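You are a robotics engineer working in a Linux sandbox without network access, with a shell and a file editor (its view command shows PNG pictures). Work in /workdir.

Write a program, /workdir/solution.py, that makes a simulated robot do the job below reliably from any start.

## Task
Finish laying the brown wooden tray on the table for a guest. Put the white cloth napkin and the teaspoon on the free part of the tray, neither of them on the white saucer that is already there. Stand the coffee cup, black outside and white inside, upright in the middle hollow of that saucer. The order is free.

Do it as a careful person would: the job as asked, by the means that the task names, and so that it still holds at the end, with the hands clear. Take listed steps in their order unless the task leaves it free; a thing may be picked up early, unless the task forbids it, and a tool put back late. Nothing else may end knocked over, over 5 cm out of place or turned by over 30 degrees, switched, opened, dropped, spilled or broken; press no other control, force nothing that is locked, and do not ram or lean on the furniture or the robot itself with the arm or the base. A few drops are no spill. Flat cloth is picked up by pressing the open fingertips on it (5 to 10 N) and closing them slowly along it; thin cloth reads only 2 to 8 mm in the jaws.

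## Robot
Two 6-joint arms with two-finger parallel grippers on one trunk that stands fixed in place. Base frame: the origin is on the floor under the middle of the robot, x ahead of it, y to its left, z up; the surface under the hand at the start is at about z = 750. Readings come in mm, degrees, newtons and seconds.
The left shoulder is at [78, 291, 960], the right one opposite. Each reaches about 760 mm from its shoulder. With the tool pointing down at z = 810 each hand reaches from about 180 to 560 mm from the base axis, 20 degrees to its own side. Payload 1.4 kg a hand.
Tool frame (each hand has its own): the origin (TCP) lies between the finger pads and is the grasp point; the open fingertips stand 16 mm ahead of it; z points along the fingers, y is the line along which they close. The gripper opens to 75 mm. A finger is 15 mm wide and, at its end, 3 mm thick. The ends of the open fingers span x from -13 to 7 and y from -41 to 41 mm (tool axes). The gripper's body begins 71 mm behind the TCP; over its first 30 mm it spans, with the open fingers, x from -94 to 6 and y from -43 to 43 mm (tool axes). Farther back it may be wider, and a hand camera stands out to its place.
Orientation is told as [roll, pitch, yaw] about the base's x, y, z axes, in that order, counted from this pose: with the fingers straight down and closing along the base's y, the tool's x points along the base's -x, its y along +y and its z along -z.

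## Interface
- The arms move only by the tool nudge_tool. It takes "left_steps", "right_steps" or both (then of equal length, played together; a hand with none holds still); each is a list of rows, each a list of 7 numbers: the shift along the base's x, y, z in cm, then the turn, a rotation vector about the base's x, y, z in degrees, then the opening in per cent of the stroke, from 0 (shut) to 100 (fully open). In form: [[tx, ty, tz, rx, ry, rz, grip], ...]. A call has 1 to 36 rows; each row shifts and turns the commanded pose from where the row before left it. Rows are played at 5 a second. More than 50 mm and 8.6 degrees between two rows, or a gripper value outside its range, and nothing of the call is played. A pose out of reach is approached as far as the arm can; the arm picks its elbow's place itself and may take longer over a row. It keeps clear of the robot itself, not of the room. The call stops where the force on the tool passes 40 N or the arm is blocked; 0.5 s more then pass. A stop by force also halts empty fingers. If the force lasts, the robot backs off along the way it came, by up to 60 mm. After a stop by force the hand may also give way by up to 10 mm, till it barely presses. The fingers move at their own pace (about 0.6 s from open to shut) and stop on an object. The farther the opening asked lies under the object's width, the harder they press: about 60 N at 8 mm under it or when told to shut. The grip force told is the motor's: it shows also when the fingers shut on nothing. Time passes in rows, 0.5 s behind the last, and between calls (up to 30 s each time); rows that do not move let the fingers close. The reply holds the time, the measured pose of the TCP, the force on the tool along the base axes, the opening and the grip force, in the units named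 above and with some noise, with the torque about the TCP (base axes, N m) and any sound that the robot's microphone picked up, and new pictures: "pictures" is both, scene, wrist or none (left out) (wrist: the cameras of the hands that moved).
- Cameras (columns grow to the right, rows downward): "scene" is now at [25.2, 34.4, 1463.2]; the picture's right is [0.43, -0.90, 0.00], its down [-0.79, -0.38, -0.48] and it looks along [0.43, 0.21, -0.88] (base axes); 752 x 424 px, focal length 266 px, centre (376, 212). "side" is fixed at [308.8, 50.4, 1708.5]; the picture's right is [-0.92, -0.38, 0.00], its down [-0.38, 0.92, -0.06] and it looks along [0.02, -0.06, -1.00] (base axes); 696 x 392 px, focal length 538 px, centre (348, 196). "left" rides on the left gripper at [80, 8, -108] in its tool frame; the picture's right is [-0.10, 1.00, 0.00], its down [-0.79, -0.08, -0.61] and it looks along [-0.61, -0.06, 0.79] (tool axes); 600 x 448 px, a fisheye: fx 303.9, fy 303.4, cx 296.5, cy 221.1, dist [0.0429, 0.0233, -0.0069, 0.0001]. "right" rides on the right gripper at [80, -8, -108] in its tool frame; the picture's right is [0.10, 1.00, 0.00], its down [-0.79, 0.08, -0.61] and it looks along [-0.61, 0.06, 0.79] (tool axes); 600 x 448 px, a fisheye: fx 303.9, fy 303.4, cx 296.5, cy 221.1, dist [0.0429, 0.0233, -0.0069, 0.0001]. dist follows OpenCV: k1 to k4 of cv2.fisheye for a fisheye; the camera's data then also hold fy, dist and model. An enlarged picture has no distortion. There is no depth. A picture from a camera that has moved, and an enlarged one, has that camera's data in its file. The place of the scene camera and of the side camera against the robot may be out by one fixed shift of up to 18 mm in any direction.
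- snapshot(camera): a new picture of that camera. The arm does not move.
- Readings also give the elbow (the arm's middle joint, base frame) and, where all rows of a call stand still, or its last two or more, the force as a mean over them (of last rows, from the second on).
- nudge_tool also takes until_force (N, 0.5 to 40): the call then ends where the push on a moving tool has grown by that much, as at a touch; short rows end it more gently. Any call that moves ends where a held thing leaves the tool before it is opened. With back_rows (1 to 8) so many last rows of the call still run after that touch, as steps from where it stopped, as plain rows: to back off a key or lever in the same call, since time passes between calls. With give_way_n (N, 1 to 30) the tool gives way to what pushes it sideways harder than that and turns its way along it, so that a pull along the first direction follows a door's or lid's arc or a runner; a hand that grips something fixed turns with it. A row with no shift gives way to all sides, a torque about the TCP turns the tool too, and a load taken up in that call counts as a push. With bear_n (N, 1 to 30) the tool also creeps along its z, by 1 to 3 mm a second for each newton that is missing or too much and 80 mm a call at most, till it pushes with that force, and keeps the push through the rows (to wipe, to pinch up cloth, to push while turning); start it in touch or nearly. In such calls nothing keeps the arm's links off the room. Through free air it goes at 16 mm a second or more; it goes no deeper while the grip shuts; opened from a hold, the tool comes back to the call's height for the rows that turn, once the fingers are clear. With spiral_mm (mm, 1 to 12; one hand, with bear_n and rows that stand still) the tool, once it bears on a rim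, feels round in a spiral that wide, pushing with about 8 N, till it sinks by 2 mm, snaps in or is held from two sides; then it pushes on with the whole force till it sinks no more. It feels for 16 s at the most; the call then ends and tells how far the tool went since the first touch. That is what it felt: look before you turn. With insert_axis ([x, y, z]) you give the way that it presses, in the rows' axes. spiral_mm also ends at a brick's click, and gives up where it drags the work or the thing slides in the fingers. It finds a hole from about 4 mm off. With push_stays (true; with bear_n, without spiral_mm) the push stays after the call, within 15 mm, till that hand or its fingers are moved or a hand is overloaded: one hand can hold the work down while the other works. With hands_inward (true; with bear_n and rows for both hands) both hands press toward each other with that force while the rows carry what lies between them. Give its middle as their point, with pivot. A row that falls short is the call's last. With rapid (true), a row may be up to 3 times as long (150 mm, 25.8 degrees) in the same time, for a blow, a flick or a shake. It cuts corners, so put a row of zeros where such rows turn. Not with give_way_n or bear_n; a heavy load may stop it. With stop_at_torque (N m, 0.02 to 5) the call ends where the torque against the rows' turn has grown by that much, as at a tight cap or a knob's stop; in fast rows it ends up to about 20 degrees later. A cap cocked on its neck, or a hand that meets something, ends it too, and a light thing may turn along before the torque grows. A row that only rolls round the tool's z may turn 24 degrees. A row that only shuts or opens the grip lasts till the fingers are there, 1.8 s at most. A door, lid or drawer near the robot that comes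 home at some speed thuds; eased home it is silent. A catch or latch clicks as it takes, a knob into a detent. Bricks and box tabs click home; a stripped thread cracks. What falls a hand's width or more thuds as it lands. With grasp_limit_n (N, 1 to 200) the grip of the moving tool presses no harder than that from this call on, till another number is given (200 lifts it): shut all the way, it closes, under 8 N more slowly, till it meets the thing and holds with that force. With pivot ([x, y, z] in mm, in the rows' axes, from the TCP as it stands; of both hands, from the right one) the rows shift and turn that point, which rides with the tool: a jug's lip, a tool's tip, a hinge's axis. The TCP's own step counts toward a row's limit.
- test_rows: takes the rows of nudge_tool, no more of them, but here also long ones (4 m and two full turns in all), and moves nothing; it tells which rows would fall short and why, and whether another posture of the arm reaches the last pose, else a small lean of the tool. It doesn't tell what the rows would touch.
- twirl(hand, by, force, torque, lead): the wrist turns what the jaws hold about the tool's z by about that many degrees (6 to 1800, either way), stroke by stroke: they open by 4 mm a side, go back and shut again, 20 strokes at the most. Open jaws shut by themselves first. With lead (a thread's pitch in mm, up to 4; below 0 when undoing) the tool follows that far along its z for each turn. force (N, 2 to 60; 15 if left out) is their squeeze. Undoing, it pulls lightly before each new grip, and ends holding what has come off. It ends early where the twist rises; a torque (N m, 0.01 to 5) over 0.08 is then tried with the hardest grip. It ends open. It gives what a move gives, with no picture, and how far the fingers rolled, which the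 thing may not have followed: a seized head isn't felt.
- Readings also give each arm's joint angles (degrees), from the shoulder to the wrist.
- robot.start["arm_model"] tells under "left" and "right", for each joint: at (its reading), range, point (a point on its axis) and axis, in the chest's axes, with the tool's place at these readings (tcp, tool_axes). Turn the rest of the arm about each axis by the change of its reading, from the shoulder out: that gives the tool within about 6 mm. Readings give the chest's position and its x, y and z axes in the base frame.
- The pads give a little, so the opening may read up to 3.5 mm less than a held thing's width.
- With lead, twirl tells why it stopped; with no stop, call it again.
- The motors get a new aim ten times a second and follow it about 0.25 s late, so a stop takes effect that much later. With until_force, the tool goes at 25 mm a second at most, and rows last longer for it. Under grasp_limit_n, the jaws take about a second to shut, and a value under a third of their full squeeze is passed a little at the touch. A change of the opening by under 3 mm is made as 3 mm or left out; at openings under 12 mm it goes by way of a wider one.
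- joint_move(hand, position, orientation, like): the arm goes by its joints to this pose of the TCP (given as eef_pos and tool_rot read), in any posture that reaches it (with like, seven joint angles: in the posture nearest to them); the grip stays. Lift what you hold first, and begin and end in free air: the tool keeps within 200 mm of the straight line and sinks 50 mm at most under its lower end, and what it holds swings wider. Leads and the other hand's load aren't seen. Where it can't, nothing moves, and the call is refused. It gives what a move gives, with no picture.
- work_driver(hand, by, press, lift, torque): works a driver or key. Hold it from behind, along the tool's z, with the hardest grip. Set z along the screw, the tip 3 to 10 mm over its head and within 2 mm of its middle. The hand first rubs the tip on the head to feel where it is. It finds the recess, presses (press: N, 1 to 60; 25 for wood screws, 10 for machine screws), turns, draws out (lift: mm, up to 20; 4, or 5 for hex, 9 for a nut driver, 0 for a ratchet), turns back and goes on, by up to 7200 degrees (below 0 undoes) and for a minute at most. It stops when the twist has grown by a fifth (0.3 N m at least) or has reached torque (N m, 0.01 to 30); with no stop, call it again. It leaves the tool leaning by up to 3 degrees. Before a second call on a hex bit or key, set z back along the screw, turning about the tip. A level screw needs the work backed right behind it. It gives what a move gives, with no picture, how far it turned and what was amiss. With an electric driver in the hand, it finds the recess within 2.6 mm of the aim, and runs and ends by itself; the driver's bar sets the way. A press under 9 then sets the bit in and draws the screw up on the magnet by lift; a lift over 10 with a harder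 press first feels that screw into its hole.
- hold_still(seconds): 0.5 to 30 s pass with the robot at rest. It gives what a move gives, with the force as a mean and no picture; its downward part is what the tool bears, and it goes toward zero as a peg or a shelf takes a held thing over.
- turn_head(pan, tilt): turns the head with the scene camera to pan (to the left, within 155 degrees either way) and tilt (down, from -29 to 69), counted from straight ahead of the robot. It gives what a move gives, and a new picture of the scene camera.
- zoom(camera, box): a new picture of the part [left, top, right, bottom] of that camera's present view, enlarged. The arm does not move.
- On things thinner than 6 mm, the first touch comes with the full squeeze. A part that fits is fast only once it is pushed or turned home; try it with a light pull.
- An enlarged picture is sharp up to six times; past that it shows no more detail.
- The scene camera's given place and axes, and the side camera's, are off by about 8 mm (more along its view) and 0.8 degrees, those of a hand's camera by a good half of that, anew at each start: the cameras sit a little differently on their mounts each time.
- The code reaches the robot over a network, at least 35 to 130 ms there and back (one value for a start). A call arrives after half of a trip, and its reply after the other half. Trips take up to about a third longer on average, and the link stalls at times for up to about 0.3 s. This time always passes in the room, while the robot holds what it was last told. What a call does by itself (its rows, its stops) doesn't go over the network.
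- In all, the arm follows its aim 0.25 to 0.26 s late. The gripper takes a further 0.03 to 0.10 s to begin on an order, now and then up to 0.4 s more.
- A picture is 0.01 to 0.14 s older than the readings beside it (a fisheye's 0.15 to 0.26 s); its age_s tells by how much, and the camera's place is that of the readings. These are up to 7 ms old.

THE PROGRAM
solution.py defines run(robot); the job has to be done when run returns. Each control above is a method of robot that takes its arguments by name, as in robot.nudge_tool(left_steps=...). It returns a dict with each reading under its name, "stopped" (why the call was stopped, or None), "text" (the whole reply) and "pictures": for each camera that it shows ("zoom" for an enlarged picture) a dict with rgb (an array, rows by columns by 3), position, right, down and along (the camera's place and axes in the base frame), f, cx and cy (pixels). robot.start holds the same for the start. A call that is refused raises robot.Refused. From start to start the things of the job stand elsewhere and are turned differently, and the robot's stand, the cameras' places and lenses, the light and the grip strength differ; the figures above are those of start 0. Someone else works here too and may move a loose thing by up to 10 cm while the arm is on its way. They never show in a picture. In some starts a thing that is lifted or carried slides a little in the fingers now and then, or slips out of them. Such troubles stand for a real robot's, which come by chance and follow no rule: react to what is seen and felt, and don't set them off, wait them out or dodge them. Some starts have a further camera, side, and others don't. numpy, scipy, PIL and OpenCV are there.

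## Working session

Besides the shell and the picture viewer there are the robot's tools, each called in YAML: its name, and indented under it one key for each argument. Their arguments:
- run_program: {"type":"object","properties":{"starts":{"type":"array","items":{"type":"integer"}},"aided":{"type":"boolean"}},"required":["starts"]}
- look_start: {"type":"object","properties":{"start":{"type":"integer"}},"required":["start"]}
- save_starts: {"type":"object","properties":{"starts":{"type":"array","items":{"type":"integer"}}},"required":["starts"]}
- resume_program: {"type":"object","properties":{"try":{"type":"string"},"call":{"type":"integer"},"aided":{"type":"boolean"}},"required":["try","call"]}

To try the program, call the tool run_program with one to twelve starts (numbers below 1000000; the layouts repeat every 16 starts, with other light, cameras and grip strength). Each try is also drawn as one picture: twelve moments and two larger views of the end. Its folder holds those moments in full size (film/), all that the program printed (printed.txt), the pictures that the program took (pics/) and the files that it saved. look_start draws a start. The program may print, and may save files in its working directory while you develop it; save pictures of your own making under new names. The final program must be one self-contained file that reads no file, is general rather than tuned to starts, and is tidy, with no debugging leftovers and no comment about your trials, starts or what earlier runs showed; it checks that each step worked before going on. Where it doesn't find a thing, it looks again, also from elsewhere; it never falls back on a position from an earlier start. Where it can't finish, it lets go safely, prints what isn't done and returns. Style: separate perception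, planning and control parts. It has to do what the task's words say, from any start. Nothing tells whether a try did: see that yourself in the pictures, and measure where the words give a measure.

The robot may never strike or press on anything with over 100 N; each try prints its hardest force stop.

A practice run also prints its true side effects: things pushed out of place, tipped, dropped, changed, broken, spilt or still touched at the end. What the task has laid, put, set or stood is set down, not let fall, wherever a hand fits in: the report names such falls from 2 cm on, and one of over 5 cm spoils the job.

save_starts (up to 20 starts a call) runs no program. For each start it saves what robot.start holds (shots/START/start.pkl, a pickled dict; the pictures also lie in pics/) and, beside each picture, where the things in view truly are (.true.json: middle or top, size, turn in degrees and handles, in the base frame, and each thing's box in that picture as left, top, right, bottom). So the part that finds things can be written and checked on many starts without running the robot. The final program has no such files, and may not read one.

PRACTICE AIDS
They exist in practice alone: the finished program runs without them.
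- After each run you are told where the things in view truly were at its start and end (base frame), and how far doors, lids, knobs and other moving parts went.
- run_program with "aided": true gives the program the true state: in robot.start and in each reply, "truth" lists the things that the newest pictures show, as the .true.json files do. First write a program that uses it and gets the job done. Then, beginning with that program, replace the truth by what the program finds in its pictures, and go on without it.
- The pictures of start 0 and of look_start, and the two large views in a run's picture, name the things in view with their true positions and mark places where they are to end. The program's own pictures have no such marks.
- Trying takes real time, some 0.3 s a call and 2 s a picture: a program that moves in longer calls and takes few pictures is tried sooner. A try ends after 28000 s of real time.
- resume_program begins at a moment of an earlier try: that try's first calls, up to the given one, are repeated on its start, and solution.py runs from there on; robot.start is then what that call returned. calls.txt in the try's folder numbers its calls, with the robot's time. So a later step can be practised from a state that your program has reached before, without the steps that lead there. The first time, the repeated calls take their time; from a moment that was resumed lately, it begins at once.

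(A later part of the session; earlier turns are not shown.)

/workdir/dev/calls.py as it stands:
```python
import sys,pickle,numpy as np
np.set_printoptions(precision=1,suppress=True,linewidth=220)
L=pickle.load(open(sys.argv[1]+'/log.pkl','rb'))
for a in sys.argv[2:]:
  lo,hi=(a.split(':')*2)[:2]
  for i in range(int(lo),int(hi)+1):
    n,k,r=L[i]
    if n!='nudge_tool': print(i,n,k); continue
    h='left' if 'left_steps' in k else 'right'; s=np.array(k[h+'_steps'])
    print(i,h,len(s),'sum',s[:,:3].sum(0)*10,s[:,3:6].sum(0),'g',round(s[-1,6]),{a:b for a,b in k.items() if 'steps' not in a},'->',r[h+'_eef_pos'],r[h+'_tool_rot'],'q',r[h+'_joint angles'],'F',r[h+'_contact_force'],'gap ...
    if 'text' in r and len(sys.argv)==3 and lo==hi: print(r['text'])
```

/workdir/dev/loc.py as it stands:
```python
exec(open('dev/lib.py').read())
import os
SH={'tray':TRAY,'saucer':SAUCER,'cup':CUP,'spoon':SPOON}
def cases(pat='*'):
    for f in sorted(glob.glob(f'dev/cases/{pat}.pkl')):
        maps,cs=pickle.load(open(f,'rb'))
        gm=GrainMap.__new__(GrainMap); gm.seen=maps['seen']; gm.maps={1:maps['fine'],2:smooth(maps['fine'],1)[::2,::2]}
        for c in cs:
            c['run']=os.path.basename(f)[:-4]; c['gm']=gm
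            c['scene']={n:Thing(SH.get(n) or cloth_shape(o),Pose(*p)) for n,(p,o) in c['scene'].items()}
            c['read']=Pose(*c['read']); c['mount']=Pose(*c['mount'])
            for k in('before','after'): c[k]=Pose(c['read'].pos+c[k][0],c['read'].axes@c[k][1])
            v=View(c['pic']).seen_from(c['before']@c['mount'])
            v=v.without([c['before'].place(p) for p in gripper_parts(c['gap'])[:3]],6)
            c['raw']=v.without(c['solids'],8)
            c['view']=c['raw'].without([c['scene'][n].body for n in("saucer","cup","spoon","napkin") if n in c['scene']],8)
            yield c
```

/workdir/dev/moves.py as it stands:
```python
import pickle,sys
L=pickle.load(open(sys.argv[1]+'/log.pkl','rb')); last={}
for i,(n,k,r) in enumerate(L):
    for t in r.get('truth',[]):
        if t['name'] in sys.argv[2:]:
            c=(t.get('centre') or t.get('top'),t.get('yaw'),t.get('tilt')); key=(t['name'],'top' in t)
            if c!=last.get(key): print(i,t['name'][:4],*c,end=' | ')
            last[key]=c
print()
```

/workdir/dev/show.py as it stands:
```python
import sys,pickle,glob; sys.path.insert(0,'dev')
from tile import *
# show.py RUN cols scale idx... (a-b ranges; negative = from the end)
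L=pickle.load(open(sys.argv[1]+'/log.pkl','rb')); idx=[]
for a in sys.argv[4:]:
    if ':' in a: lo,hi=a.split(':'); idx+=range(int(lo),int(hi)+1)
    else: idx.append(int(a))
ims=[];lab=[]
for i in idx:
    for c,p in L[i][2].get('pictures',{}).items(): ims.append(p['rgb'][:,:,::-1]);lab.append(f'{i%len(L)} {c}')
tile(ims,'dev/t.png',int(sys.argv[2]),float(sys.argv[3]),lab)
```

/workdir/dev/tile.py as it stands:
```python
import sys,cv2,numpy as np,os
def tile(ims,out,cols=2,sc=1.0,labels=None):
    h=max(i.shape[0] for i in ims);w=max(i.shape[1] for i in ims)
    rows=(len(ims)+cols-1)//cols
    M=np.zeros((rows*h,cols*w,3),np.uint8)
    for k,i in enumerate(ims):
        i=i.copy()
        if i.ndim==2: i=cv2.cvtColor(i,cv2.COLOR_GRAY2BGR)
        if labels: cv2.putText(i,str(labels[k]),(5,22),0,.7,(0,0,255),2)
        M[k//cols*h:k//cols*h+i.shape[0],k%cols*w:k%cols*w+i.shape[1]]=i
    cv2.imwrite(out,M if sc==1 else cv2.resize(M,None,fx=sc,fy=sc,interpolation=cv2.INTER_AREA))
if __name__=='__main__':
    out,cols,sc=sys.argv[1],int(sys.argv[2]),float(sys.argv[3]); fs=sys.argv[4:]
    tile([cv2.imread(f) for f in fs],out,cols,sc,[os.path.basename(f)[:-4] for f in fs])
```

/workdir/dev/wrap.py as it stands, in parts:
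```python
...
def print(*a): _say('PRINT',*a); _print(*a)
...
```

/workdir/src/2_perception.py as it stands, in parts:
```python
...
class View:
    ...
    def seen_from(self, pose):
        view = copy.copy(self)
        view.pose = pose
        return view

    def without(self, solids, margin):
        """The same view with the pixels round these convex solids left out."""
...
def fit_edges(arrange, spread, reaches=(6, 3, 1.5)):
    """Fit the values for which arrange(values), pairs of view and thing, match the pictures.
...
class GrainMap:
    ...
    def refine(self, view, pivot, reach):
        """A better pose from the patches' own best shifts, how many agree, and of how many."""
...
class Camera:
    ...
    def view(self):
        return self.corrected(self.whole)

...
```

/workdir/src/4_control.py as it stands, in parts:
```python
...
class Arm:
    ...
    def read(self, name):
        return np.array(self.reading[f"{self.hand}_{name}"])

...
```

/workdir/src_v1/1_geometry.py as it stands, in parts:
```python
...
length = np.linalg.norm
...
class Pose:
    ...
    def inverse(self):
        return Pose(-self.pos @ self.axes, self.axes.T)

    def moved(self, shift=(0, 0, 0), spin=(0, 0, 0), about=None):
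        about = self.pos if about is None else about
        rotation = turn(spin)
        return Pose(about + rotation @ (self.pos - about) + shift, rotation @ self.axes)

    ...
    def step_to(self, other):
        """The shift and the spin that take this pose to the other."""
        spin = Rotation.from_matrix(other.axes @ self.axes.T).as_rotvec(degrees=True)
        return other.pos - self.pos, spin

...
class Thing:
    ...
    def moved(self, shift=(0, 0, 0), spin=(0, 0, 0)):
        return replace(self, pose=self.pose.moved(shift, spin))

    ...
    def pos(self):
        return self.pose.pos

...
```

```bash
cd /workdir && cat > dev/l2.py <<'EOF'
exec(open('dev/loc.py').read())
def align(view,pivot,sc,reaches):
    pairs=[(view.without([sc[k].body for k in hid if k in sc],6),sc[n]) for n,hid in(('tray',('cup','napkin','saucer')),('saucer',('cup',)))]
    def arrange(e): 
        pose=view.pose.moved(e[:3],e[3:],pivot)
        return [(v.seen_from(pose),t) for v,t in pairs]
    e,share=fit_edges(arrange,[8,8,5,3,3,3],reaches)
    return view.pose.moved(e[:3],e[3:],pivot),share
def polish(gm,view,pose,pivot):
    a=n=0
    for reach in (8,4,3):
        if pose is not None: pose,a,n=gm.refine(view.seen_from(pose),pivot,reach)
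    return pose,a,n
for c in cases(sys.argv[1]):
    if c['after'].pos[2]>850: continue
    t0=time.time()
    cam,share=align(c['raw'],c['before'].pos,c['scene'],eval(sys.argv[2])); t1=time.time()-t0
    tool=cam@c['mount'].inverse(); d=c['after'].step_to(tool)
    p,a,n=polish(c['gm'],c['view'],cam,c['before'].pos)
    _,a0,n0=c['gm'].refine(c['view'].seen_from(c['after']@c['mount']),c['after'].pos,3)
    d2=c['after'].step_to(p@c['mount'].inverse()) if p else None
    print(c['run'][1:],c['i'],f'z{c["after"].pos[2]:.0f} jump',*c['after'].step_to(c['before']),'edge',d[0],f'{length(d[1]):.1f} share {share:.2f} -> ',d2 and d2[0],f'{a}/{n} was {a0}/{n0} {t1:.1f}s')
EOF
export OMP_NUM_THREADS=1; python3 dev/l2.py '*' '(16,8,4,2)' | sed -E 's/ +/ /g'
```

```text
13_start9 30 z832 jump [ 0.8 -2.1 -2.2] [-0.6 -0. -0.2] edge [-1.4 0.6 0.6] 0.5 share 0.77 -> [-0. -0.1 -0. ] 512/684 was 509/685 0.1s
13_start9 80 z787 jump [-0.6 -3.6 8.2] [-4.4 2.8 -0.8] edge [-1.3 -1.1 3.7] 1.2 share 0.93 -> [-0. 0. -0.] 152/272 was 150/273 0.1s
14_start1 32 z829 jump [ 0.7 -0.4 0.7] [-0.3 0.8 -0.3] edge [-0.2 0.7 0.5] 0.2 share 0.88 -> [ 0. 0. 0.] 404/559 was 403/559 0.1s
14_start1 71 z797 jump [ 6.2 -4.6 2.9] [-1.1 -1.6 -0.2] edge [-1.6 1. 5.1] 1.0 share 0.81 -> [ 0.9 -1.3 4. ] 78/199 was 71/191 0.1s
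14_start1 107 z847 jump [ 6.7 -2.6 4.4] [-1.3 1.4 -0.9] edge [ 6.2 -3.6 3.9] 2.7 share 0.24 -> [ 0. -0. -0.] 249/307 was 249/307 0.1s
15_start14 28 z831 jump [ 4.7 2.9 -0.3] [ 0.2 0.4 -0.3] edge [-0.6 0.5 1.2] 0.1 share 0.81 -> [-0. -0. 0.] 455/590 was 456/589 0.1s
15_start2 33 z831 jump [ 5.1 -2.4 -1.2] [ 0.4 1.1 -0.3] edge [-0.9 2.2 1.5] 0.7 share 0.77 -> [-0. -0. 0.] 386/496 was 386/496 0.1s
15_start2 76 z802 jump [ 2.8 3.9 -1.3] [ 0.1 2.3 -0.3] edge [-3.3 -7.3 6.1] 3.8 share 0.48 -> [-2.2 -9.9 6.3] 53/323 was 169/283 0.2s
15_start3 27 z834 jump [ 3.1 -7.7 -0.6] [-1.4 -1. -0.2] edge [-0.2 0.9 0.2] 0.4 share 0.89 -> [-0. -0. 0.] 494/605 was 494/605 0.1s
15_start3 67 z801 jump [ 5.1 -4.9 -1.4] [-1. -1. -0.4] edge [ 0.9 0.7 0.7] 0.3 share 0.79 -> [ 0. -0. 0.] 180/333 was 181/333 0.1s
15_start5 27 z834 jump [10.1 -7.9 -1.2] [ 1.9 -0.8 -0.3] edge [-0.3 0.9 0.8] 0.5 share 0.81 -> [-0. -0. 0.] 569/797 was 577/797 0.1s
15_start5 70 z796 jump [-4.2 -3. 5.8] [-0.9 -1.4 0.2] edge [-0.1 0.4 0.4] 0.4 share 0.87 -> [ 0. 0. 0.] 205/374 was 206/374 0.1s
15_start6 30 z833 jump [ 2.2 2.1 -0.3] [ 0.6 -0.2 -0.4] edge [-0.1 0.9 0.8] 0.1 share 0.85 -> [-0. -0. 0.] 476/606 was 475/606 0.1s
15_start6 76 z799 jump [-1.5 -2.4 0.7] [ 0.2 -1.8 0.3] edge [ 0.1 -1.1 1.9] 0.9 share 0.97 -> [-0. -0. 0.] 230/353 was 229/353 0.1s
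15_start7 37 z832 jump [ 1.4 0. -0.9] [ 0.4 -0.7 -0.2] edge [-0.5 0.9 0.3] 0.2 share 0.88 -> [ 0. 0. -0.] 482/615 was 483/615 0.1s
15_start7 81 z804 jump [ 0.8 -0.9 -2.5] [ 3.8 0.9 -0.3] edge [ 0.8 1.2 0.6] 0.4 share 0.69 -> [-0. -0. 0.] 198/360 was 199/360 0.1s
16_start10 30 z832 jump [ 3.4 -3.5 -0.9] [-1.1 -1.4 0. ] edge [ 0.5 1.6 1. ] 0.4 share 0.82 -> [-0. -0. -0.] 511/614 was 510/613 0.1s
16_start10 117 z796 jump [-6. -3.8 3.3] [-5.4 2.6 0. ] edge [ 0.1 -0.8 2. ] 0.9 share 0.87 -> [-0. -0. -0.] 110/204 was 111/204 0.1s
16_start11 33 z834 jump [ 3.9 -6.6 -3. ] [-2. -0.7 -0.2] edge [-0.3 0.4 0.8] 0.2 share 0.90 -> [-0. -0. 0.] 513/581 was 512/580 0.1s
16_start11 96 z801 jump [ 0.5 4.3 -0.1] [ 1. -0.3 -0. ] edge [-1.5 -0.1 -1.2] 0.8 share 0.87 -> [ 0. -0. 0.] 241/388 was 241/389 0.1s
16_start12 30 z835 jump [-2.1 2.5 -2.3] [-2.8 -0.1 -0.3] edge [-1. 0.9 0.9] 0.2 share 0.81 -> [-0. -0. -0.] 438/552 was 441/553 0.1s
16_start12 70 z798 jump [-4.9 -4.1 4.7] [-1. 1.2 -0.2] edge [-1.8 -2. 3.7] 1.4 share 0.76 -> [ 0. 0. 0.] 201/302 was 201/302 0.2s
16_start13 29 z831 jump [-0.2 4.1 -0.2] [ 0.9 0.8 -0.2] edge [-0.6 1. 0.9] 0.1 share 0.78 -> [-0. -0. 0.] 514/638 was 516/638 0.1s
16_start13 69 z812 jump [-12.1 16.7 -15.9] [ 1.5 -1.1 -1.6] edge [-16.5 13.9 -13.1] 5.4 share 0.87 -> [-16.3 14.3 -15.1] 148/254 was 79/361 0.1s
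16_start14 28 z830 jump [ 4.3 2.5 -0.2] [ 0.1 0.4 -0.3] edge [-0.9 0.5 0.9] 0.2 share 0.80 -> [ 0. 0. 0.] 457/590 was 455/590 0.1s
16_start14 68 z798 jump [ 1.5 2.5 -2.7] [ 0.4 3. 0.7] edge [-9.7 -1.8 3.5] 2.3 share 0.60 -> [-8. -1.8 2.2] 193/318 was 135/323 0.1s
16_start15 93 z830 jump [-4.4 12.3 0.6] [ 1.8 -1.9 -0. ] edge [-0.9 0.3 0. ] 0.3 share 0.86 -> [ 0. 0. -0.] 522/606 was 520/606 0.1s
16_start15 144 z797 jump [ 4.4 -1.2 1.7] [-0.8 -1.4 0.2] edge [-0.5 0. 2.7] 1.0 share 0.95 -> [ 0. 0. 0.] 230/356 was 230/356 0.1s
16_start4 31 z833 jump [ 1.5 1.2 -0.9] [ 0. 0.1 -0.2] edge [-1.1 0.3 0.2] 0.3 share 0.81 -> [ 0. 0. -0.] 527/708 was 527/709 0.1s
16_start4 79 z800 jump [ 4.5 -1.8 0.7] [-0.2 -0.3 0.3] edge [-0.1 0. 1.9] 0.7 share 0.85 -> [ 0. 0. 0.] 224/302 was 224/303 0.1s
16_start8 34 z831 jump [ 3.8 -1.3 -0.6] [-0.9 -0.2 -0.1] edge [-1. 1.3 0.5] 0.3 share 0.82 -> [ 0. -0. -0.] 519/644 was 516/644 0.1s
16_start8 98 z802 jump [ 3.8 -0.6 -0.5] [-0.9 -2.7 -0.1] edge [-0.3 -0.1 1.1] 0.4 share 0.77 -> [ 0. 0. -0.] 173/353 was 173/353 0.1s
```

```bash
cd /workdir && sed -n 1,45p runs/016_start15/notes.txt | cut -c1-330; python3 dev/calls.py runs/016_start15 22:30; python3 dev/moves.py runs/016_start15 "cloth napkin"; python3 dev/show.py runs/016_start15 4 0.5 15 18 27:85
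```

```text
[9] head [0.  0.  8.3 0.3 0.2 0. ]
[14] SURVEY tray [528.3 -92.5 750. ] yaw 45 tilt 0.0 sc 0.79 | saucer [585.6 -63.1 754. ] yaw 0 tilt 0.0 sc 0.99 | cup [649.  277.5 749.9] yaw -76 tilt 0.5 sc 1.00 | spoon [414.8 106.7 750. ] yaw -33 tilt 0.0 sc 0.94 | napkin [369.4  -7.6 750. ] yaw 42 tilt 0.0 sc 0.93 []
[14] PLAN napkin right cost 5 open 75 tilt 0/0 route 17 z 830
[16]   locate right True [14.2 -1.6  0.1] [2.3 0.9 2.6]
[18]   reach [-1.7 -0.1 -2.7] [-0.   0.1 -0.2] lead [-1.5 -0.8 -4.  -0.6  0.4  0.5]
[19]   hand sees [0. 0. 0.] 0.0 sc 0.95
[21]   reach [-0.7 -0.5 -1.3] [ 0.3 -0.3 -0.3] lead [ 0.8  1.2 -2.   0.  -0.1  0. ]
[21]  approached, shift (array([-0., -0.,  0.]), array([ 0.,  0., -0.]))
[24]   descend False [-1.2 -0.6  0.6] [ 0.2 -0.1  0. ] lead [-2.1 -0.9 -4.7 -0.4  0.6 -0.1] F [-0.2 -1.3  0.6]
[25] PRINT The napkin: stopped in row 21 (right hand): the held thing left the tool; the commanded pose is now the measured one. Looking again.
[63] SURVEY tray [528.3 -92.5 750. ] yaw 45 tilt 0.0 sc 0.79 | saucer [585.6 -63.1 754. ] yaw 0 tilt 0.0 sc 0.99 | cup [649.  277.7 749.9] yaw -76 tilt 0.5 sc 1.00 | spoon [414.8 106.7 750. ] yaw -33 tilt 0.0 sc 0.94 | napkin [351.8 -31.2 750. ] yaw 24 tilt 0.0 sc 0.73 []
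[63] PLAN napkin right cost 6 open 75 tilt 0/0 route 19 z 830
[65]   locate right True [13.1 -0.9  0.8] [0.3 2.4 2.7]
[66]   reach [3.1 1.8 1.5] [-0.   0.2  0. ] lead [-4.2 -7.6 -3.6 -1.5 -1.9 -0.4]
[67]   hand sees [ 12.5 -15.    0. ] 12.0 sc 0.12
[67] PRINT The napkin: the hand doesn't see it where the head did. Looking again.
[80] SURVEY tray [528.3 -92.5 750. ] yaw 45 tilt 0.0 sc 0.79 | saucer [585.6 -63.1 754. ] yaw 0 tilt 0.0 sc 0.99 | cup [649.  277.7 749.9] yaw -76 tilt 0.5 sc 1.00 | spoon [414.8 106.7 750. ] yaw -33 tilt 0.0 sc 0.94 | napkin [ 296.8 -430.1  750. ] yaw 58 tilt 0.0 sc 0.67 []
[80] PLAN napkin right cost 1 open 75 tilt 0/0 route 25 z 830
[82]   locate right True [ 5.4 11.7  3. ] [-1.3  1.9  2.6]
[83]   reach [0.  0.2 1.6] [-0.2 -0.2  0. ] lead [-5.6 -6.3 -2.8 -2.   0.5 -0.1]
[84]   hand sees [ 0. -5.  0.] -3.4 sc 0.79
[85]   reach [-0.5  1.1 -0.9] [-0.2 -0.2 -0.6] lead [-5.  -7.4 -1.8 -2.2  0.4 -0.7]
[85]  approached, shift (array([ 0., -5.,  0.]), array([ 0. ,  0. , -3.4]))
[88]   descend False [ 0.8 -0.7  0.9] [0.2 0.1 0.1] lead [-6.1 -7.  -2.5 -2.1  0.4 -0.4] F [-1.8  1.6  2.8]
[89]  took gap 4.0
[91]   reach [ 0.1 -1.   0.1] [ 0.4 -0.2 -0.1] lead [-1.8 -9.7 19.6 -2.9 -0.4 -0.1]
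[93]   reach [ 1.7 -1.4  1.1] [0.  0.3 0.2] lead [-5.6 -4.1 10.6 -2.1  1.1 -0.4]
[93]  carried gap 4.0
[94]   locate right True [ 9.7 -0.6  2.4] [1.3 2.  2.5]
[96]   reach [1.8 1.1 1.7] [-0.3  0.4  0.1] lead [-2.9 -4.2 21.4 -1.7 -0.3 -0.5]
[104]   descend True [-0.4  0.6  1.5] [-0.  -0.3 -0.2] lead [-2.5 -7.1 -1.2 -2.4  0.1 -0.5] F [-4.5 -1.   6.1]
[106]  let go; goal [ 487.  -173.4  754. ]
[113] SURVEY tray [528.3 -92.5 750. ] yaw 45 tilt 0.0 sc 0.79 | saucer [585.6 -62.5 754. ] yaw 0 tilt 0.0 sc 0.99 | cup [649.  277.7 749.9] yaw -76 tilt 0.5 sc 1.00 | spoon [414.8 106.7 750. ] yaw -33 tilt 0.0 sc 0.94 | napkin [ 488.8 -178.9  754. ] yaw 46 tilt 0.0 sc 0.92 ['napkin']
[113] PLAN spoon left cost 30 open 34 tilt 0/10 route 21 z 800
[115]   locate left True [14.7 10.   1.7] [0.8 0.9 1.2]
[118]   reach [-2.3  1.1 -2.4] [-0.4 -0.3  0.1] lead [ 3.1 -3.2  1.6 -0.5 -0.8  0.2]
[119]   hand sees [-0.6  0.   0. ] 0.0 sc 0.94
[126]   reach [-0.1  0.6 -0.4] [-0.2 -0.3  0.1] lead [ 3.1 -4.9  7.2 -1.3 -1.2 -0. ]
[126]  approached, shift (array([-0.6,  0. ,  0. ]), array([0., 0., 0.]))
[132]   descend True [-2.8  1.6  1.4] [-0.4 -0.8 -0.1] lead [  8.   -6.  -13.5  -1.6  -2.2  -0.3] F [-0.3 -0.8  6.9]
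[140]  took gap 5.9
[141]   reach [-1.2  0.3 -2.9] [-0.1 -0.1  0.1] lead [ 4.4 -4.   9.4 -1.  -1.  -0.1]
[144]   reach [ 0.5 -0.2 -0.8] [-0.1  0.3 -0. ] lead [-2.8 -1.7 -5.9  0.7  0.4  0.1]
[144]  carried gap 5.9
[145]   locate left True [10.2 11.2 -0. ] [-0.8  1.3  1.3]
22 right 5 sum [-3.7 -2.8 -6.1] [-0.5  0.7 -0.2] g 100 {} -> [355.6, -6.1, 779.4] [2.5, -1.0, -45.2] q [39.1, 41.9, 0.0, 94.6, 41.0, 90.7, 84.2] F [0.3, 0.5, 0.8] gap 75.0 None 37.8
23 right 4 sum [-0.3  0.1 -5. ] [-0.1  0.2  0. ] g 100 {} -> [354.1, -6.6, 774.5] [2.1, -1.0, -45.2] q [39.2, 42.4, 0.0, 94.8, 40.5, 90.8, 84.4] F [-0.2, -1.3, 0.6] gap 75.0 None 39.2
24 right 23 sum [0. 0. 0.] [0. 0. 0.] g 0 {'bear_n': 7} -> [354.6, -0.1, 771.8] [2.9, 0.9, -45.1] q [39.1, 43.3, 0.0, 94.4, 39.4, 88.8, 84.2] F [0.3, 0.9, 0.1] gap 7.6 stopped in row 21 (right hand): the held thing left the tool; the commanded pose is now the measured one 47.6
25 right 7 sum [  0.    0.  118.1] [0. 0. 0.] g 0 {} -> [354.5, -2.4, 879.5] [2.1, 0.7, -45.0] q [39.0, 33.9, 0.0, 83.6, 60.5, 89.1, 84.0] F [2.2, 1.8, -1.5] gap 3.6 None 49.6
26 right 25 sum [ -61.1 -454.6  135.9] [ -7.5 -10.1  16.9] g 0 {} -> [294.1, -455.1, 1020.4] [2.7, -10.8, -27.8] q [-34.7, 2.4, 0.0, 92.0, 75.1, 86.1, -6.8] F [0.8, -0.3, -0.8] gap 3.6 None 55.3
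27 zoom {'camera': 'scene', 'box': [333, 143, 482, 268]}
28 zoom {'camera': 'scene', 'box': [357, 149, 437, 213]}
29 zoom {'camera': 'scene', 'box': [253, 133, 316, 179]}
30 zoom {'camera': 'scene', 'box': [297, 197, 380, 271]}
0 clot [357.0, -14.0, 752.0] None None | 24 clot [357.0, -9.0, 759.0] None None | 25 clot [356.0, -10.0, 860.0] None None | 26 clot [298.0, -449.0, 1002.0] None None | 31 clot [298.0, -450.0, 1002.0] None None | 32 clot [298.0, -450.0, 1003.0] None None | 58 clot [413.0, -232.0, 972.0] None None | 60 clot [268.0, -93.0, 963.0] None None | 62 clot [296.0, -451.0, 1000.0] None None | 63 clot [295.0, -447.0, 755.0] None None | 88 clot [298.0, -443.0, 761.0] None None | 89 clot [291.0, -440.0, 799.0] None None | 90 clot [296.0, -445.0, 816.0] None None | 91 clot [486.0, -197.0, 824.0] None None | 92 clot [486.0, -195.0, 817.0] None None | 94 clot [475.0, -183.0, 798.0] None None | 95 clot [481.0, -180.0, 812.0] None None | 96 clot [481.0, -180.0, 806.0] None None | 97 clot [480.0, -180.0, 796.0] None None | 98 clot [480.0, -180.0, 782.0] None None | 99 clot [481.0, -180.0, 773.0] None None | 100 clot [478.0, -181.0, 768.0] None None | 101 clot [477.0, -181.0, 766.0] None None | 102 clot [478.0, -180.0, 765.0] None None | 103 clot [479.0, -180.0, 765.0] None None | 104 clot [478.0, -181.0, 758.0] None None | 105 clot [478.0, -181.0, 759.0] None None | 
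```

View /workdir/dev/t.png

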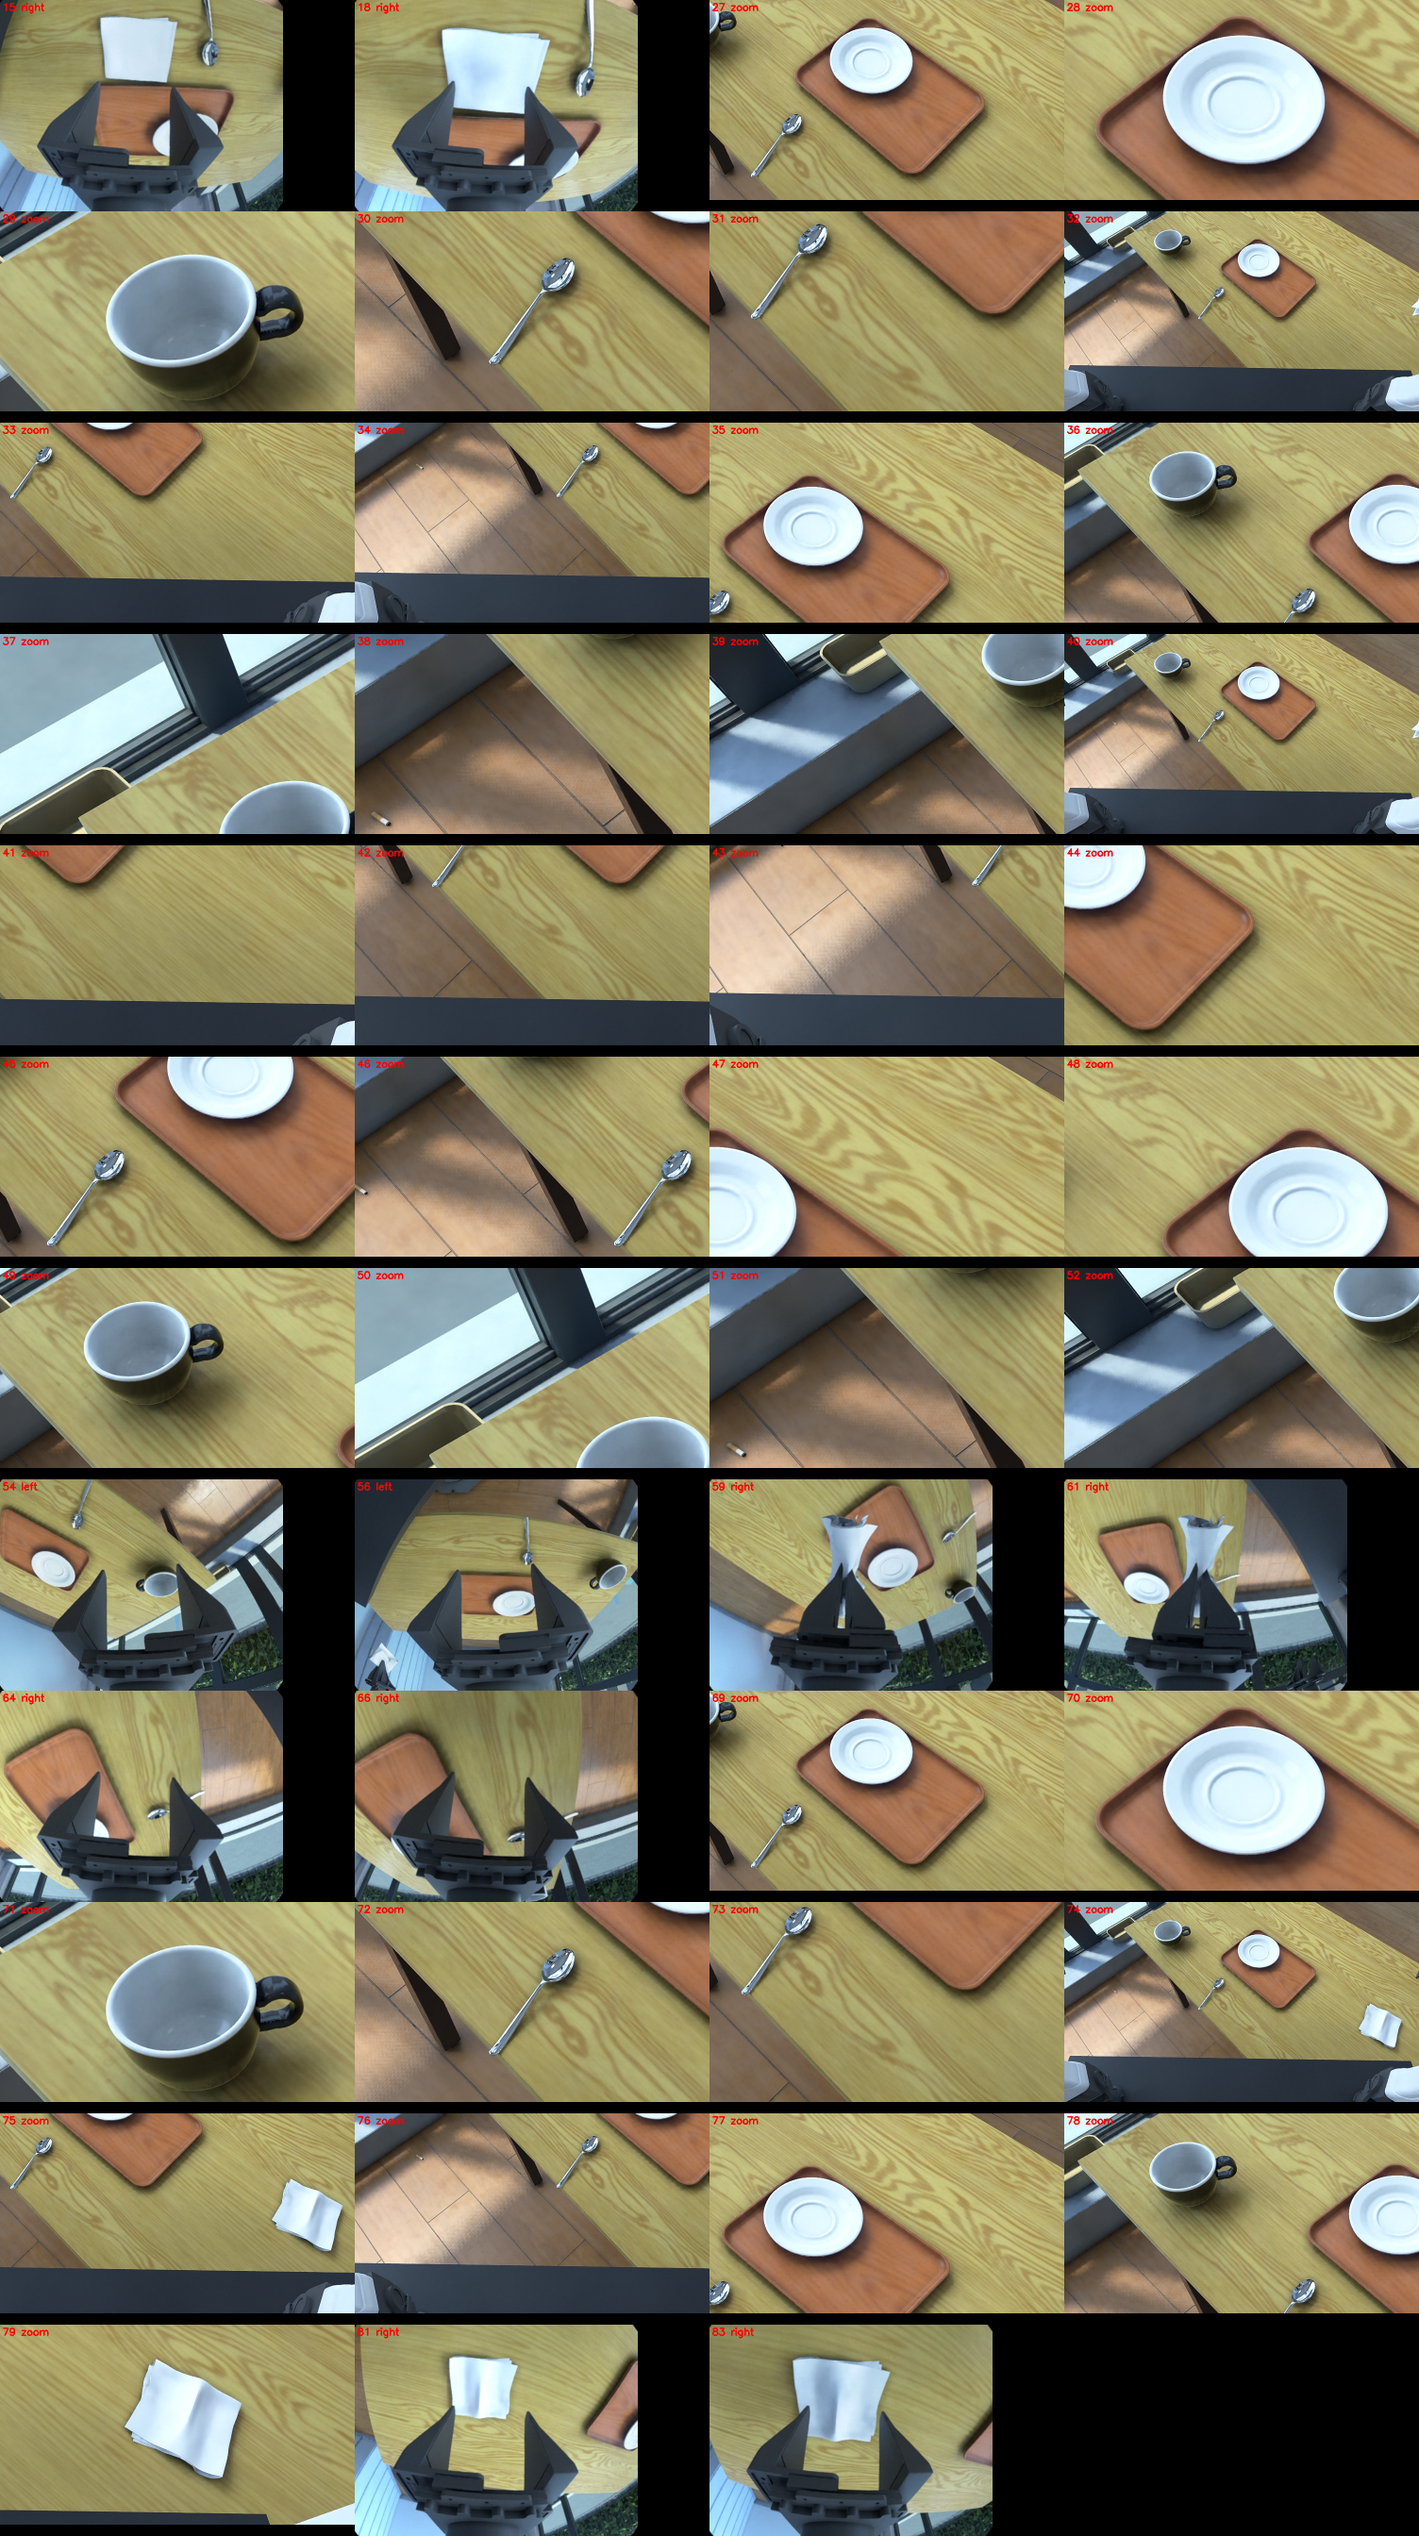

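```bash
cd /workdir && sed -n '18,80p' runs/016_start11/notes.txt | cut -c1-200; python3 dev/calls.py runs/016_start11 66:70 126:131 | cut -c1-250; python3 dev/moves.py runs/016_start11 teaspoon "coffee cup"
```

```text
[52] SURVEY tray [491.9 -52.5 750. ] yaw 46 tilt 0.0 sc 0.80 | saucer [548.3 -20.8 754. ] yaw 0 tilt 0.0 sc 1.00 | cup [574.7 322.3 749.9] yaw 136 tilt 0.7 sc 1.00 | spoon [355.  179.2 750. ] yaw 45 t
[52] PLAN spoon left cost 13 open 34 tilt 0/0 route 19 z 800
[54]   locate left True [8.  7.8 2.8] [ 2.4 -2.1 -0. ]
[55]   reach [ 0.4  2.3 -0.1] [-0.4  0.1  0. ] lead [-2.9 -2.1 -4.  -0.2  0.8  0.1]
[56]   hand sees [-0.6  0.2  0. ] 0.0 sc 0.93
[57]   reach [ 0.1 -0.2  0.1] [-0.1  0.2  0.1] lead [-3.  -1.8 -4.  -0.3  0.9  0.2]
[57]  approached, shift (array([-0.6,  0.2,  0. ]), array([0., 0., 0.]))
[62]   descend True [0.2 0.1 2. ] [ 0.3 -0.   0.2] lead [ -3.5   1.9 -12.7   0.7   0.4   0. ] F [-1.7  0.6  8.4]
[69]  took gap 5.9
[70] PRINT The spoon: stopped in row 5 (left hand): the held thing left the tool; the commanded pose is now the measured one. Looking again.
[77] SURVEY tray [491.9 -52.5 750. ] yaw 46 tilt 0.0 sc 0.80 | saucer [548.3 -20.8 754. ] yaw 0 tilt 0.0 sc 1.00 | cup [574.8 322.2 749.9] yaw 136 tilt 0.7 sc 1.00 | spoon [352.5 175.8 750. ] yaw 43 t
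[77] PLAN spoon left cost 13 open 34 tilt 0/0 route 19 z 800
[79]   locate left True [8.4 7.9 1.2] [ 2.4 -2.3  0. ]
[80]   reach [-0.  -0.2 -1.2] [-0.  -0.1 -0.2] lead [ -4.4   0.6 -27.1   0.2   0.9   0. ]
[81]   hand sees [-0.2 -0.2  0. ] 0.0 sc 0.84
[82]   reach [ 1.4 -0.2  0.6] [-0.   0.  -0.1] lead [ -5.7   0.9 -27.6   0.1   0.9  -0.1]
[82]  approached, shift (array([-0.2, -0.2,  0. ]), array([0., 0., 0.]))
[87]   descend True [ 1.1 -0.4  0.6] [ 0.3  0.1 -0.1] lead [ -6.9   2.1 -34.9   0.4   0.8  -0.4] F [1.8 0.5 7.6]
[93]  took gap 5.9
[94]   reach [-2.3  0.4 -2.6] [ 0.  -0.8 -0.1] lead [  1.7   0.1 -18.3   0.   -0.8  -0.4]
[96]   reach [ 1.5 -0.7  0.8] [ 0.1  0.6 -0.2] lead [ -5.4   1.7 -27.1   0.3   1.   -0.1]
[96]  carried gap 5.9
[97]   locate left True [7.8 3.6 1.3] [ 2.8 -1.4  0. ]
[99]   reach [-0.7  0.  -0.1] [-0.  -0.1 -0.1] lead [ -3.5   3.7 -28.8   0.9   0.6  -0.4]
[104]   descend True [-0.6  0.2  2. ] [-0.  -0.1  0. ] lead [ -2.2   2.8 -41.2   0.9   0.5  -0.5] F [-5.5  4.6  6.1]
[106]  let go; goal [399.1 -45.6 754. ]
[113] SURVEY tray [491.1 -51.9 750. ] yaw 46 tilt 0.0 sc 0.80 | saucer [547.5 -21.1 754. ] yaw 0 tilt 0.0 sc 1.00 | cup [574.7 322.3 749.9] yaw 136 tilt 0.7 sc 1.00 | spoon [401.8 -44.3 754. ] yaw 43 
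[113] PLAN cup left cost 40 open 42 tilt 35/35 route 27 z 851
[115]   locate left True [ 3.9 11.   3.1] [-1.4 -2.   0.7]
[116]   reach [2.8 1.4 1.7] [-0.5  0.5 -0. ] lead [ -1.3  -1.4 -27.   -0.2   0.1  -0.5]
[117]   hand finds cup [ 2.2 -0.9 -2.6] tilt 1.0 sc 1.00
[118]   reach [ 0.8 -1.1 -0.9] [ 0.2 -0.2  0.4] lead [ -2.1  -0.2 -26.2  -0.   -0.2  -0.1]
[118]  approached, shift (array([ 2.2, -0.9,  0. ]), array([-0., -0., -0.]))
[123]   descend False [ 0.1 -0.1 -1.1] [ 0.2 -0.2 -0. ] lead [ -4.9   1.5 -30.4   0.5   0.6   0.3] F [1.3 0.4 1.5]
[124]  took gap 6.6
[128]   reach [2.2 0.7 3.8] [-0.3  0.3 -0.1] lead [ 8.2 -2.2 -0.4 -1.  -3.4 -0. ]
[130]   reach [-0.2  1.7 -1. ] [-0.5  0.1  0.2] lead [  5.9 -11.3  -7.1  -2.2  -2.3   0.4]
[130]  carried gap 4.3
[132]   locate right True [6.7 2.  0.4] [-2.7 -0.   6.6]
[134]   track rel [12.3 -4.  13.3] tilt 6.4 sc 0.86/0.99 guess [ 0.1  2.9 29.6] TRUE rel [ 6.9 -5.5] tilt 7 z 11.5
[141]   reach [0.2 0.3 1.3] [-0.1  0.1  0.1] lead [ 7.  -6.1 -0.5 -2.1 -3.   0. ]
[143]   track rel [-1.1 -1.9  5.5] tilt 0.2 sc 0.88/1.00 guess [-0.2 -0.2  7.2] TRUE rel [-2.1 -2.5] tilt 0 z 5.5
[147]   reach [0.7 0.5 0.2] [0.2 0.2 0. ] lead [ 6.1 -5.5 -4.4 -2.1 -2.5 -0.1]
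[149]   track rel [ 0.5 -0.1  6.4] tilt 0.3 sc 0.86/1.00 guess [0.8 0.3 6.3] TRUE rel [-0.1 -0.5] tilt 1 z 6.0
[150]   handed over [-1.9  1.3 -0.7] [-0.4 -0.3 -0. ]
[152]   track rel [-1.3  1.8  0.6] tilt 0.6 sc 0.84/1.00 guess [-2.3  1.8 -0.8] TRUE rel [-2.1  1.5] tilt 0 z 0.0
[154]  let go; goal [547.5 -21.1 761. ]
[161] SURVEY tray [491.1 -51.9 750. ] yaw 46 tilt 0.0 sc 0.67 | saucer [547.5 -21.7 754. ] yaw 0 tilt 0.0 sc 0.74 | cup [546.5 -19.4 760.9] yaw 144 tilt 0.7 sc 0.84 | spoon [401.8 -44.1 754. ] yaw 44 
[161] PRINT The tray is laid.
[161] cpu 33
66 left 1 sum [0.  0.  3.5] [0. 0. 0.] g 45 {} -> [337.9, 167.0, 766.1] [3.0, 2.6, 44.8] q [17.8, 32.8, 0.0, 115.9, 35.1, 89.1, 62.5] F [2.4, -0.6, -1.6] gap 34.3 None 115.8
67 left 1 sum [0.  0.  3.5] [0. 0. 0.] g 45 {} -> [336.9, 167.2, 769.8] [3.0, 2.6, 44.8] q [17.8, 32.1, 0.0, 115.9, 35.8, 89.1, 62.5] F [2.2, -0.7, -1.9] gap 34.3 None 116.7
68 left 9 sum [0. 0. 0.] [0. 0. 0.] g 0 {} -> [337.2, 167.7, 769.7] [3.1, 2.4, 44.8] q [17.8, 32.1, 0.0, 116.0, 35.8, 89.3, 62.5] F [3.3, -0.2, 0.1] gap 5.9 None 124.1
69 left 5 sum [ 3.6 -1.8 27.5] [-0.3 -0.8  0.3] g 0 {} -> [339.3, 166.5, 796.9] [2.6, 2.0, 44.9] q [18.0, 28.0, 0.0, 114.6, 40.7, 89.4, 62.9] F [-1.6, 0.6, -1.6] gap 0.0 stopped in row 5 (left hand): the held thing left the tool; the commanded pose i
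70 left 6 sum [ 0.   0.  90.3] [0. 0. 0.] g 0 {} -> [338.4, 166.8, 881.8] [3.3, 2.4, 45.0] q [17.9, 19.3, 0.0, 105.4, 59.4, 89.3, 62.8] F [2.3, -0.8, -2.3] gap 0.0 None 127.4
126 left 3 sum [ 3.  -1.6  7.5] [-0.6 -0.8 -0.1] g 0 {} -> [592.2, 354.7, 842.1] [-8.7, -32.9, -24.6] q [-11.4, 52.4, 0.0, 62.5, 42.5, 64.1, -33.2] F [-3.6, -1.1, -4.3] gap 4.3 None 225.9
127 left 2 sum [ 3.3 -0.2  3.7] [-0.2 -0.6  0.2] g 0 {} -> [597.7, 355.2, 849.6] [-8.1, -33.7, -24.7] q [-11.3, 52.4, 0.0, 61.0, 42.9, 64.1, -33.0] F [-1.3, -0.3, -5.0] gap 4.3 None 227.0
128 left 27 sum [ -31.4 -344.1   -3.2] [ 0.1 -0.2 -1.1] g 0 {} -> [568.7, 18.6, 854.1] [-6.7, -34.4, -26.8] q [27.1, 53.7, 0.0, 59.2, 32.6, 83.4, 0.2] F [-7.2, 3.8, -2.6] gap 4.3 None 233.0
129 left 2 sum [-2.4 -7.5 -7.7] [-0.6  0.9  0.2] g 0 {} -> [566.1, 12.8, 845.4] [-7.2, -33.7, -26.5] q [27.6, 55.1, 0.0, 58.4, 32.7, 83.4, 0.9] F [-7.2, 4.0, -2.7] gap 4.3 None 234.1
130 right 15 sum [161.3 236.6  12. ] [  9.6 -22.6  98.4] g 100 {} -> [460.2, -229.6, 1032.2] [-1.0, -34.5, 75.3] q [2.2, 22.9, 0.0, 66.3, 78.3, 57.5, -69.1] F [-5.7, 0.5, -4.4] gap 74.9 None 237.8
131 right 2 sum [0. 0. 0.] [0. 0. 0.] g 100 {'pictures': 'wrist'} -> [460.2, -229.6, 1032.3] [-1.0, -34.6, 75.3] q [2.2, 22.9, 0.0, 66.3, 78.3, 57.5, -69.1] F [-5.6, 0.5, -3.0] gap 74.9 None 238.8
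0 teas [346.0, 170.0, 757.0] 44.0 0 | 0 coff [561.0, 325.0, 784.0] 130.0 0 | 68 teas [344.0, 172.0, 757.0] 42.0 11 | 69 teas [344.0, 167.0, 757.0] 43.0 18 | 92 teas [341.0, 169.0, 757.0] 41.0 4 | 93 teas [344.0, 168.0, 784.0] 41.0 4 | 94 teas [397.0, -57.0, 795.0] 45.0 6 | 95 teas [393.0, -57.0, 787.0] 45.0 5 | 97 teas [390.0, -54.0, 783.0] 45.0 4 | 98 teas [391.0, -52.0, 781.0] 45.0 4 | 99 teas [392.0, -53.0, 772.0] 45.0 4 | 100 teas [390.0, -52.0, 765.0] 45.0 4 | 101 teas [390.0, -52.0, 761.0] 45.0 4 | 104 teas [391.0, -53.0, 761.0] 45.0 18 | 123 coff [561.0, 325.0, 784.0] 132.0 0 | 124 coff [558.0, 320.0, 788.0] 141.0 3 | 125 coff [563.0, 321.0, 798.0] 140.0 5 | 126 coff [562.0, 320.0, 802.0] 140.0 5 | 127 coff [569.0, 320.0, 809.0] 140.0 6 | 128 coff [539.0, -20.0, 815.0] 139.0 8 | 129 coff [536.0, -25.0, 807.0] 139.0 7 | 131 coff [536.0, -26.0, 807.0] 139.0 7 | 134 coff [527.0, -30.0, 804.0] 139.0 1 | 135 coff [528.0, -25.0, 800.0] 139.0 1 | 136 coff [528.0, -25.0, 796.0] 139.0 1 | 137 coff [527.0, -24.0, 796.0] 139.0 1 | 138 coff [524.0, -22.0, 796.0] 139.0 0 | 139 coff [524.0, -22.0, 800.0] 139.0 0 | 140 coff [527.0, -23.0, 801.0] 139.0 0 | 143 coff [527.0, -23.0, 801.0] 139.0 1 | 144 coff [528.0, -21.0, 803.0] 139.0 1 | 145 coff [528.0, -21.0, 804.0] 139.0 0 | 146 coff [529.0, -21.0, 801.0] 139.0 1 | 149 coff [527.0, -19.0, 796.0] 139.0 0 | 
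```

```bash
cd /workdir && sed -n '17,30p' runs/016_start10/notes.txt | cut -c1-330; python3 dev/moves.py runs/016_start10 teaspoon | cut -c1-300; python3 dev/show.py runs/016_start10 4 0.45 49 52 56:64 80:92
```

```text
[41]  let go; goal [ 479.8 -169.4  754. ]
[48] SURVEY tray [516.9 -90.6 750. ] yaw 46 tilt 0.0 sc 0.79 | saucer [574.4 -58.6 754. ] yaw 0 tilt 0.0 sc 0.99 | cup [543.6 227.8 750. ] yaw -28 tilt 0.3 sc 1.00 | spoon [404.4 108.3 750. ] yaw 155 tilt 0.0 sc 0.94 | napkin [ 479.2 -168.8  754. ] yaw 48 tilt 0.0 sc 0.93 ['napkin']
[48] PLAN spoon left cost 30 open 34 tilt 0/10 route 19 z 800
[50]   locate left True [ 1.7 15.8  5.3] [-2.   3.6 -1.8]
[52]   reach [-1.9  0.2 -2.1] [-0.2 -0.4 -0.2] lead [-1.   1.1 -4.8 -0.1  0.4 -0.4]
[53]   hand sees [8.1 6.7 0. ] 10.8 sc 0.06
[53] PRINT The spoon: the hand doesn't see it where the head did. Looking again.
[90]   hand sees [ 1.3 -1.1  0. ] -0.7 sc 0.93
[91] SURVEY tray [516.9 -90.6 750. ] yaw 46 tilt 0.0 sc 0.79 | saucer [574.4 -58.6 754. ] yaw 0 tilt 0.0 sc 0.99 | cup [543.6 227.8 750. ] yaw -28 tilt 0.3 sc 1.00 | spoon [453.8 153.9 750. ] yaw 159 tilt 0.0 sc 0.93 | napkin [ 478.8 -168.7  754. ] yaw 48 tilt 0.0 sc 0.93 ['napkin']
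[91] PLAN spoon left cost 41 open 34 tilt 15/18 route 19 z 799
[93]   locate left True [-1.1 15.6  0.2] [-1.9  3.7 -1.9]
[94]   reach [ 3.1 -1.3  1.8] [0.5 0.4 0.1] lead [-0.7  2.2 -6.8  0.6  0.5  0.2]
[95]   hand sees [-1.7 -0.8  0. ] 0.7 sc 0.93
[102]   reach [ 0.5 -0.5  1.3] [-0.   0.2  0.1] lead [ 0.3  1.1  1.8 -0.3  0.1  0.1]
0 teas [407.0, 100.0, 757.0] 155.0 0 | 50 teas [453.0, 143.0, 757.0] 160.0 18 | 112 teas [453.0, 143.0, 757.0] 161.0 18 | 113 teas [450.0, 144.0, 777.0] 161.0 18 | 114 teas [452.0, 143.0, 784.0] 161.0 18 | 115 teas [439.0, -86.0, 795.0] -132.0 28 | 116 teas [434.0, -85.0, 782.0] -131.0 28 | 118 teas
```

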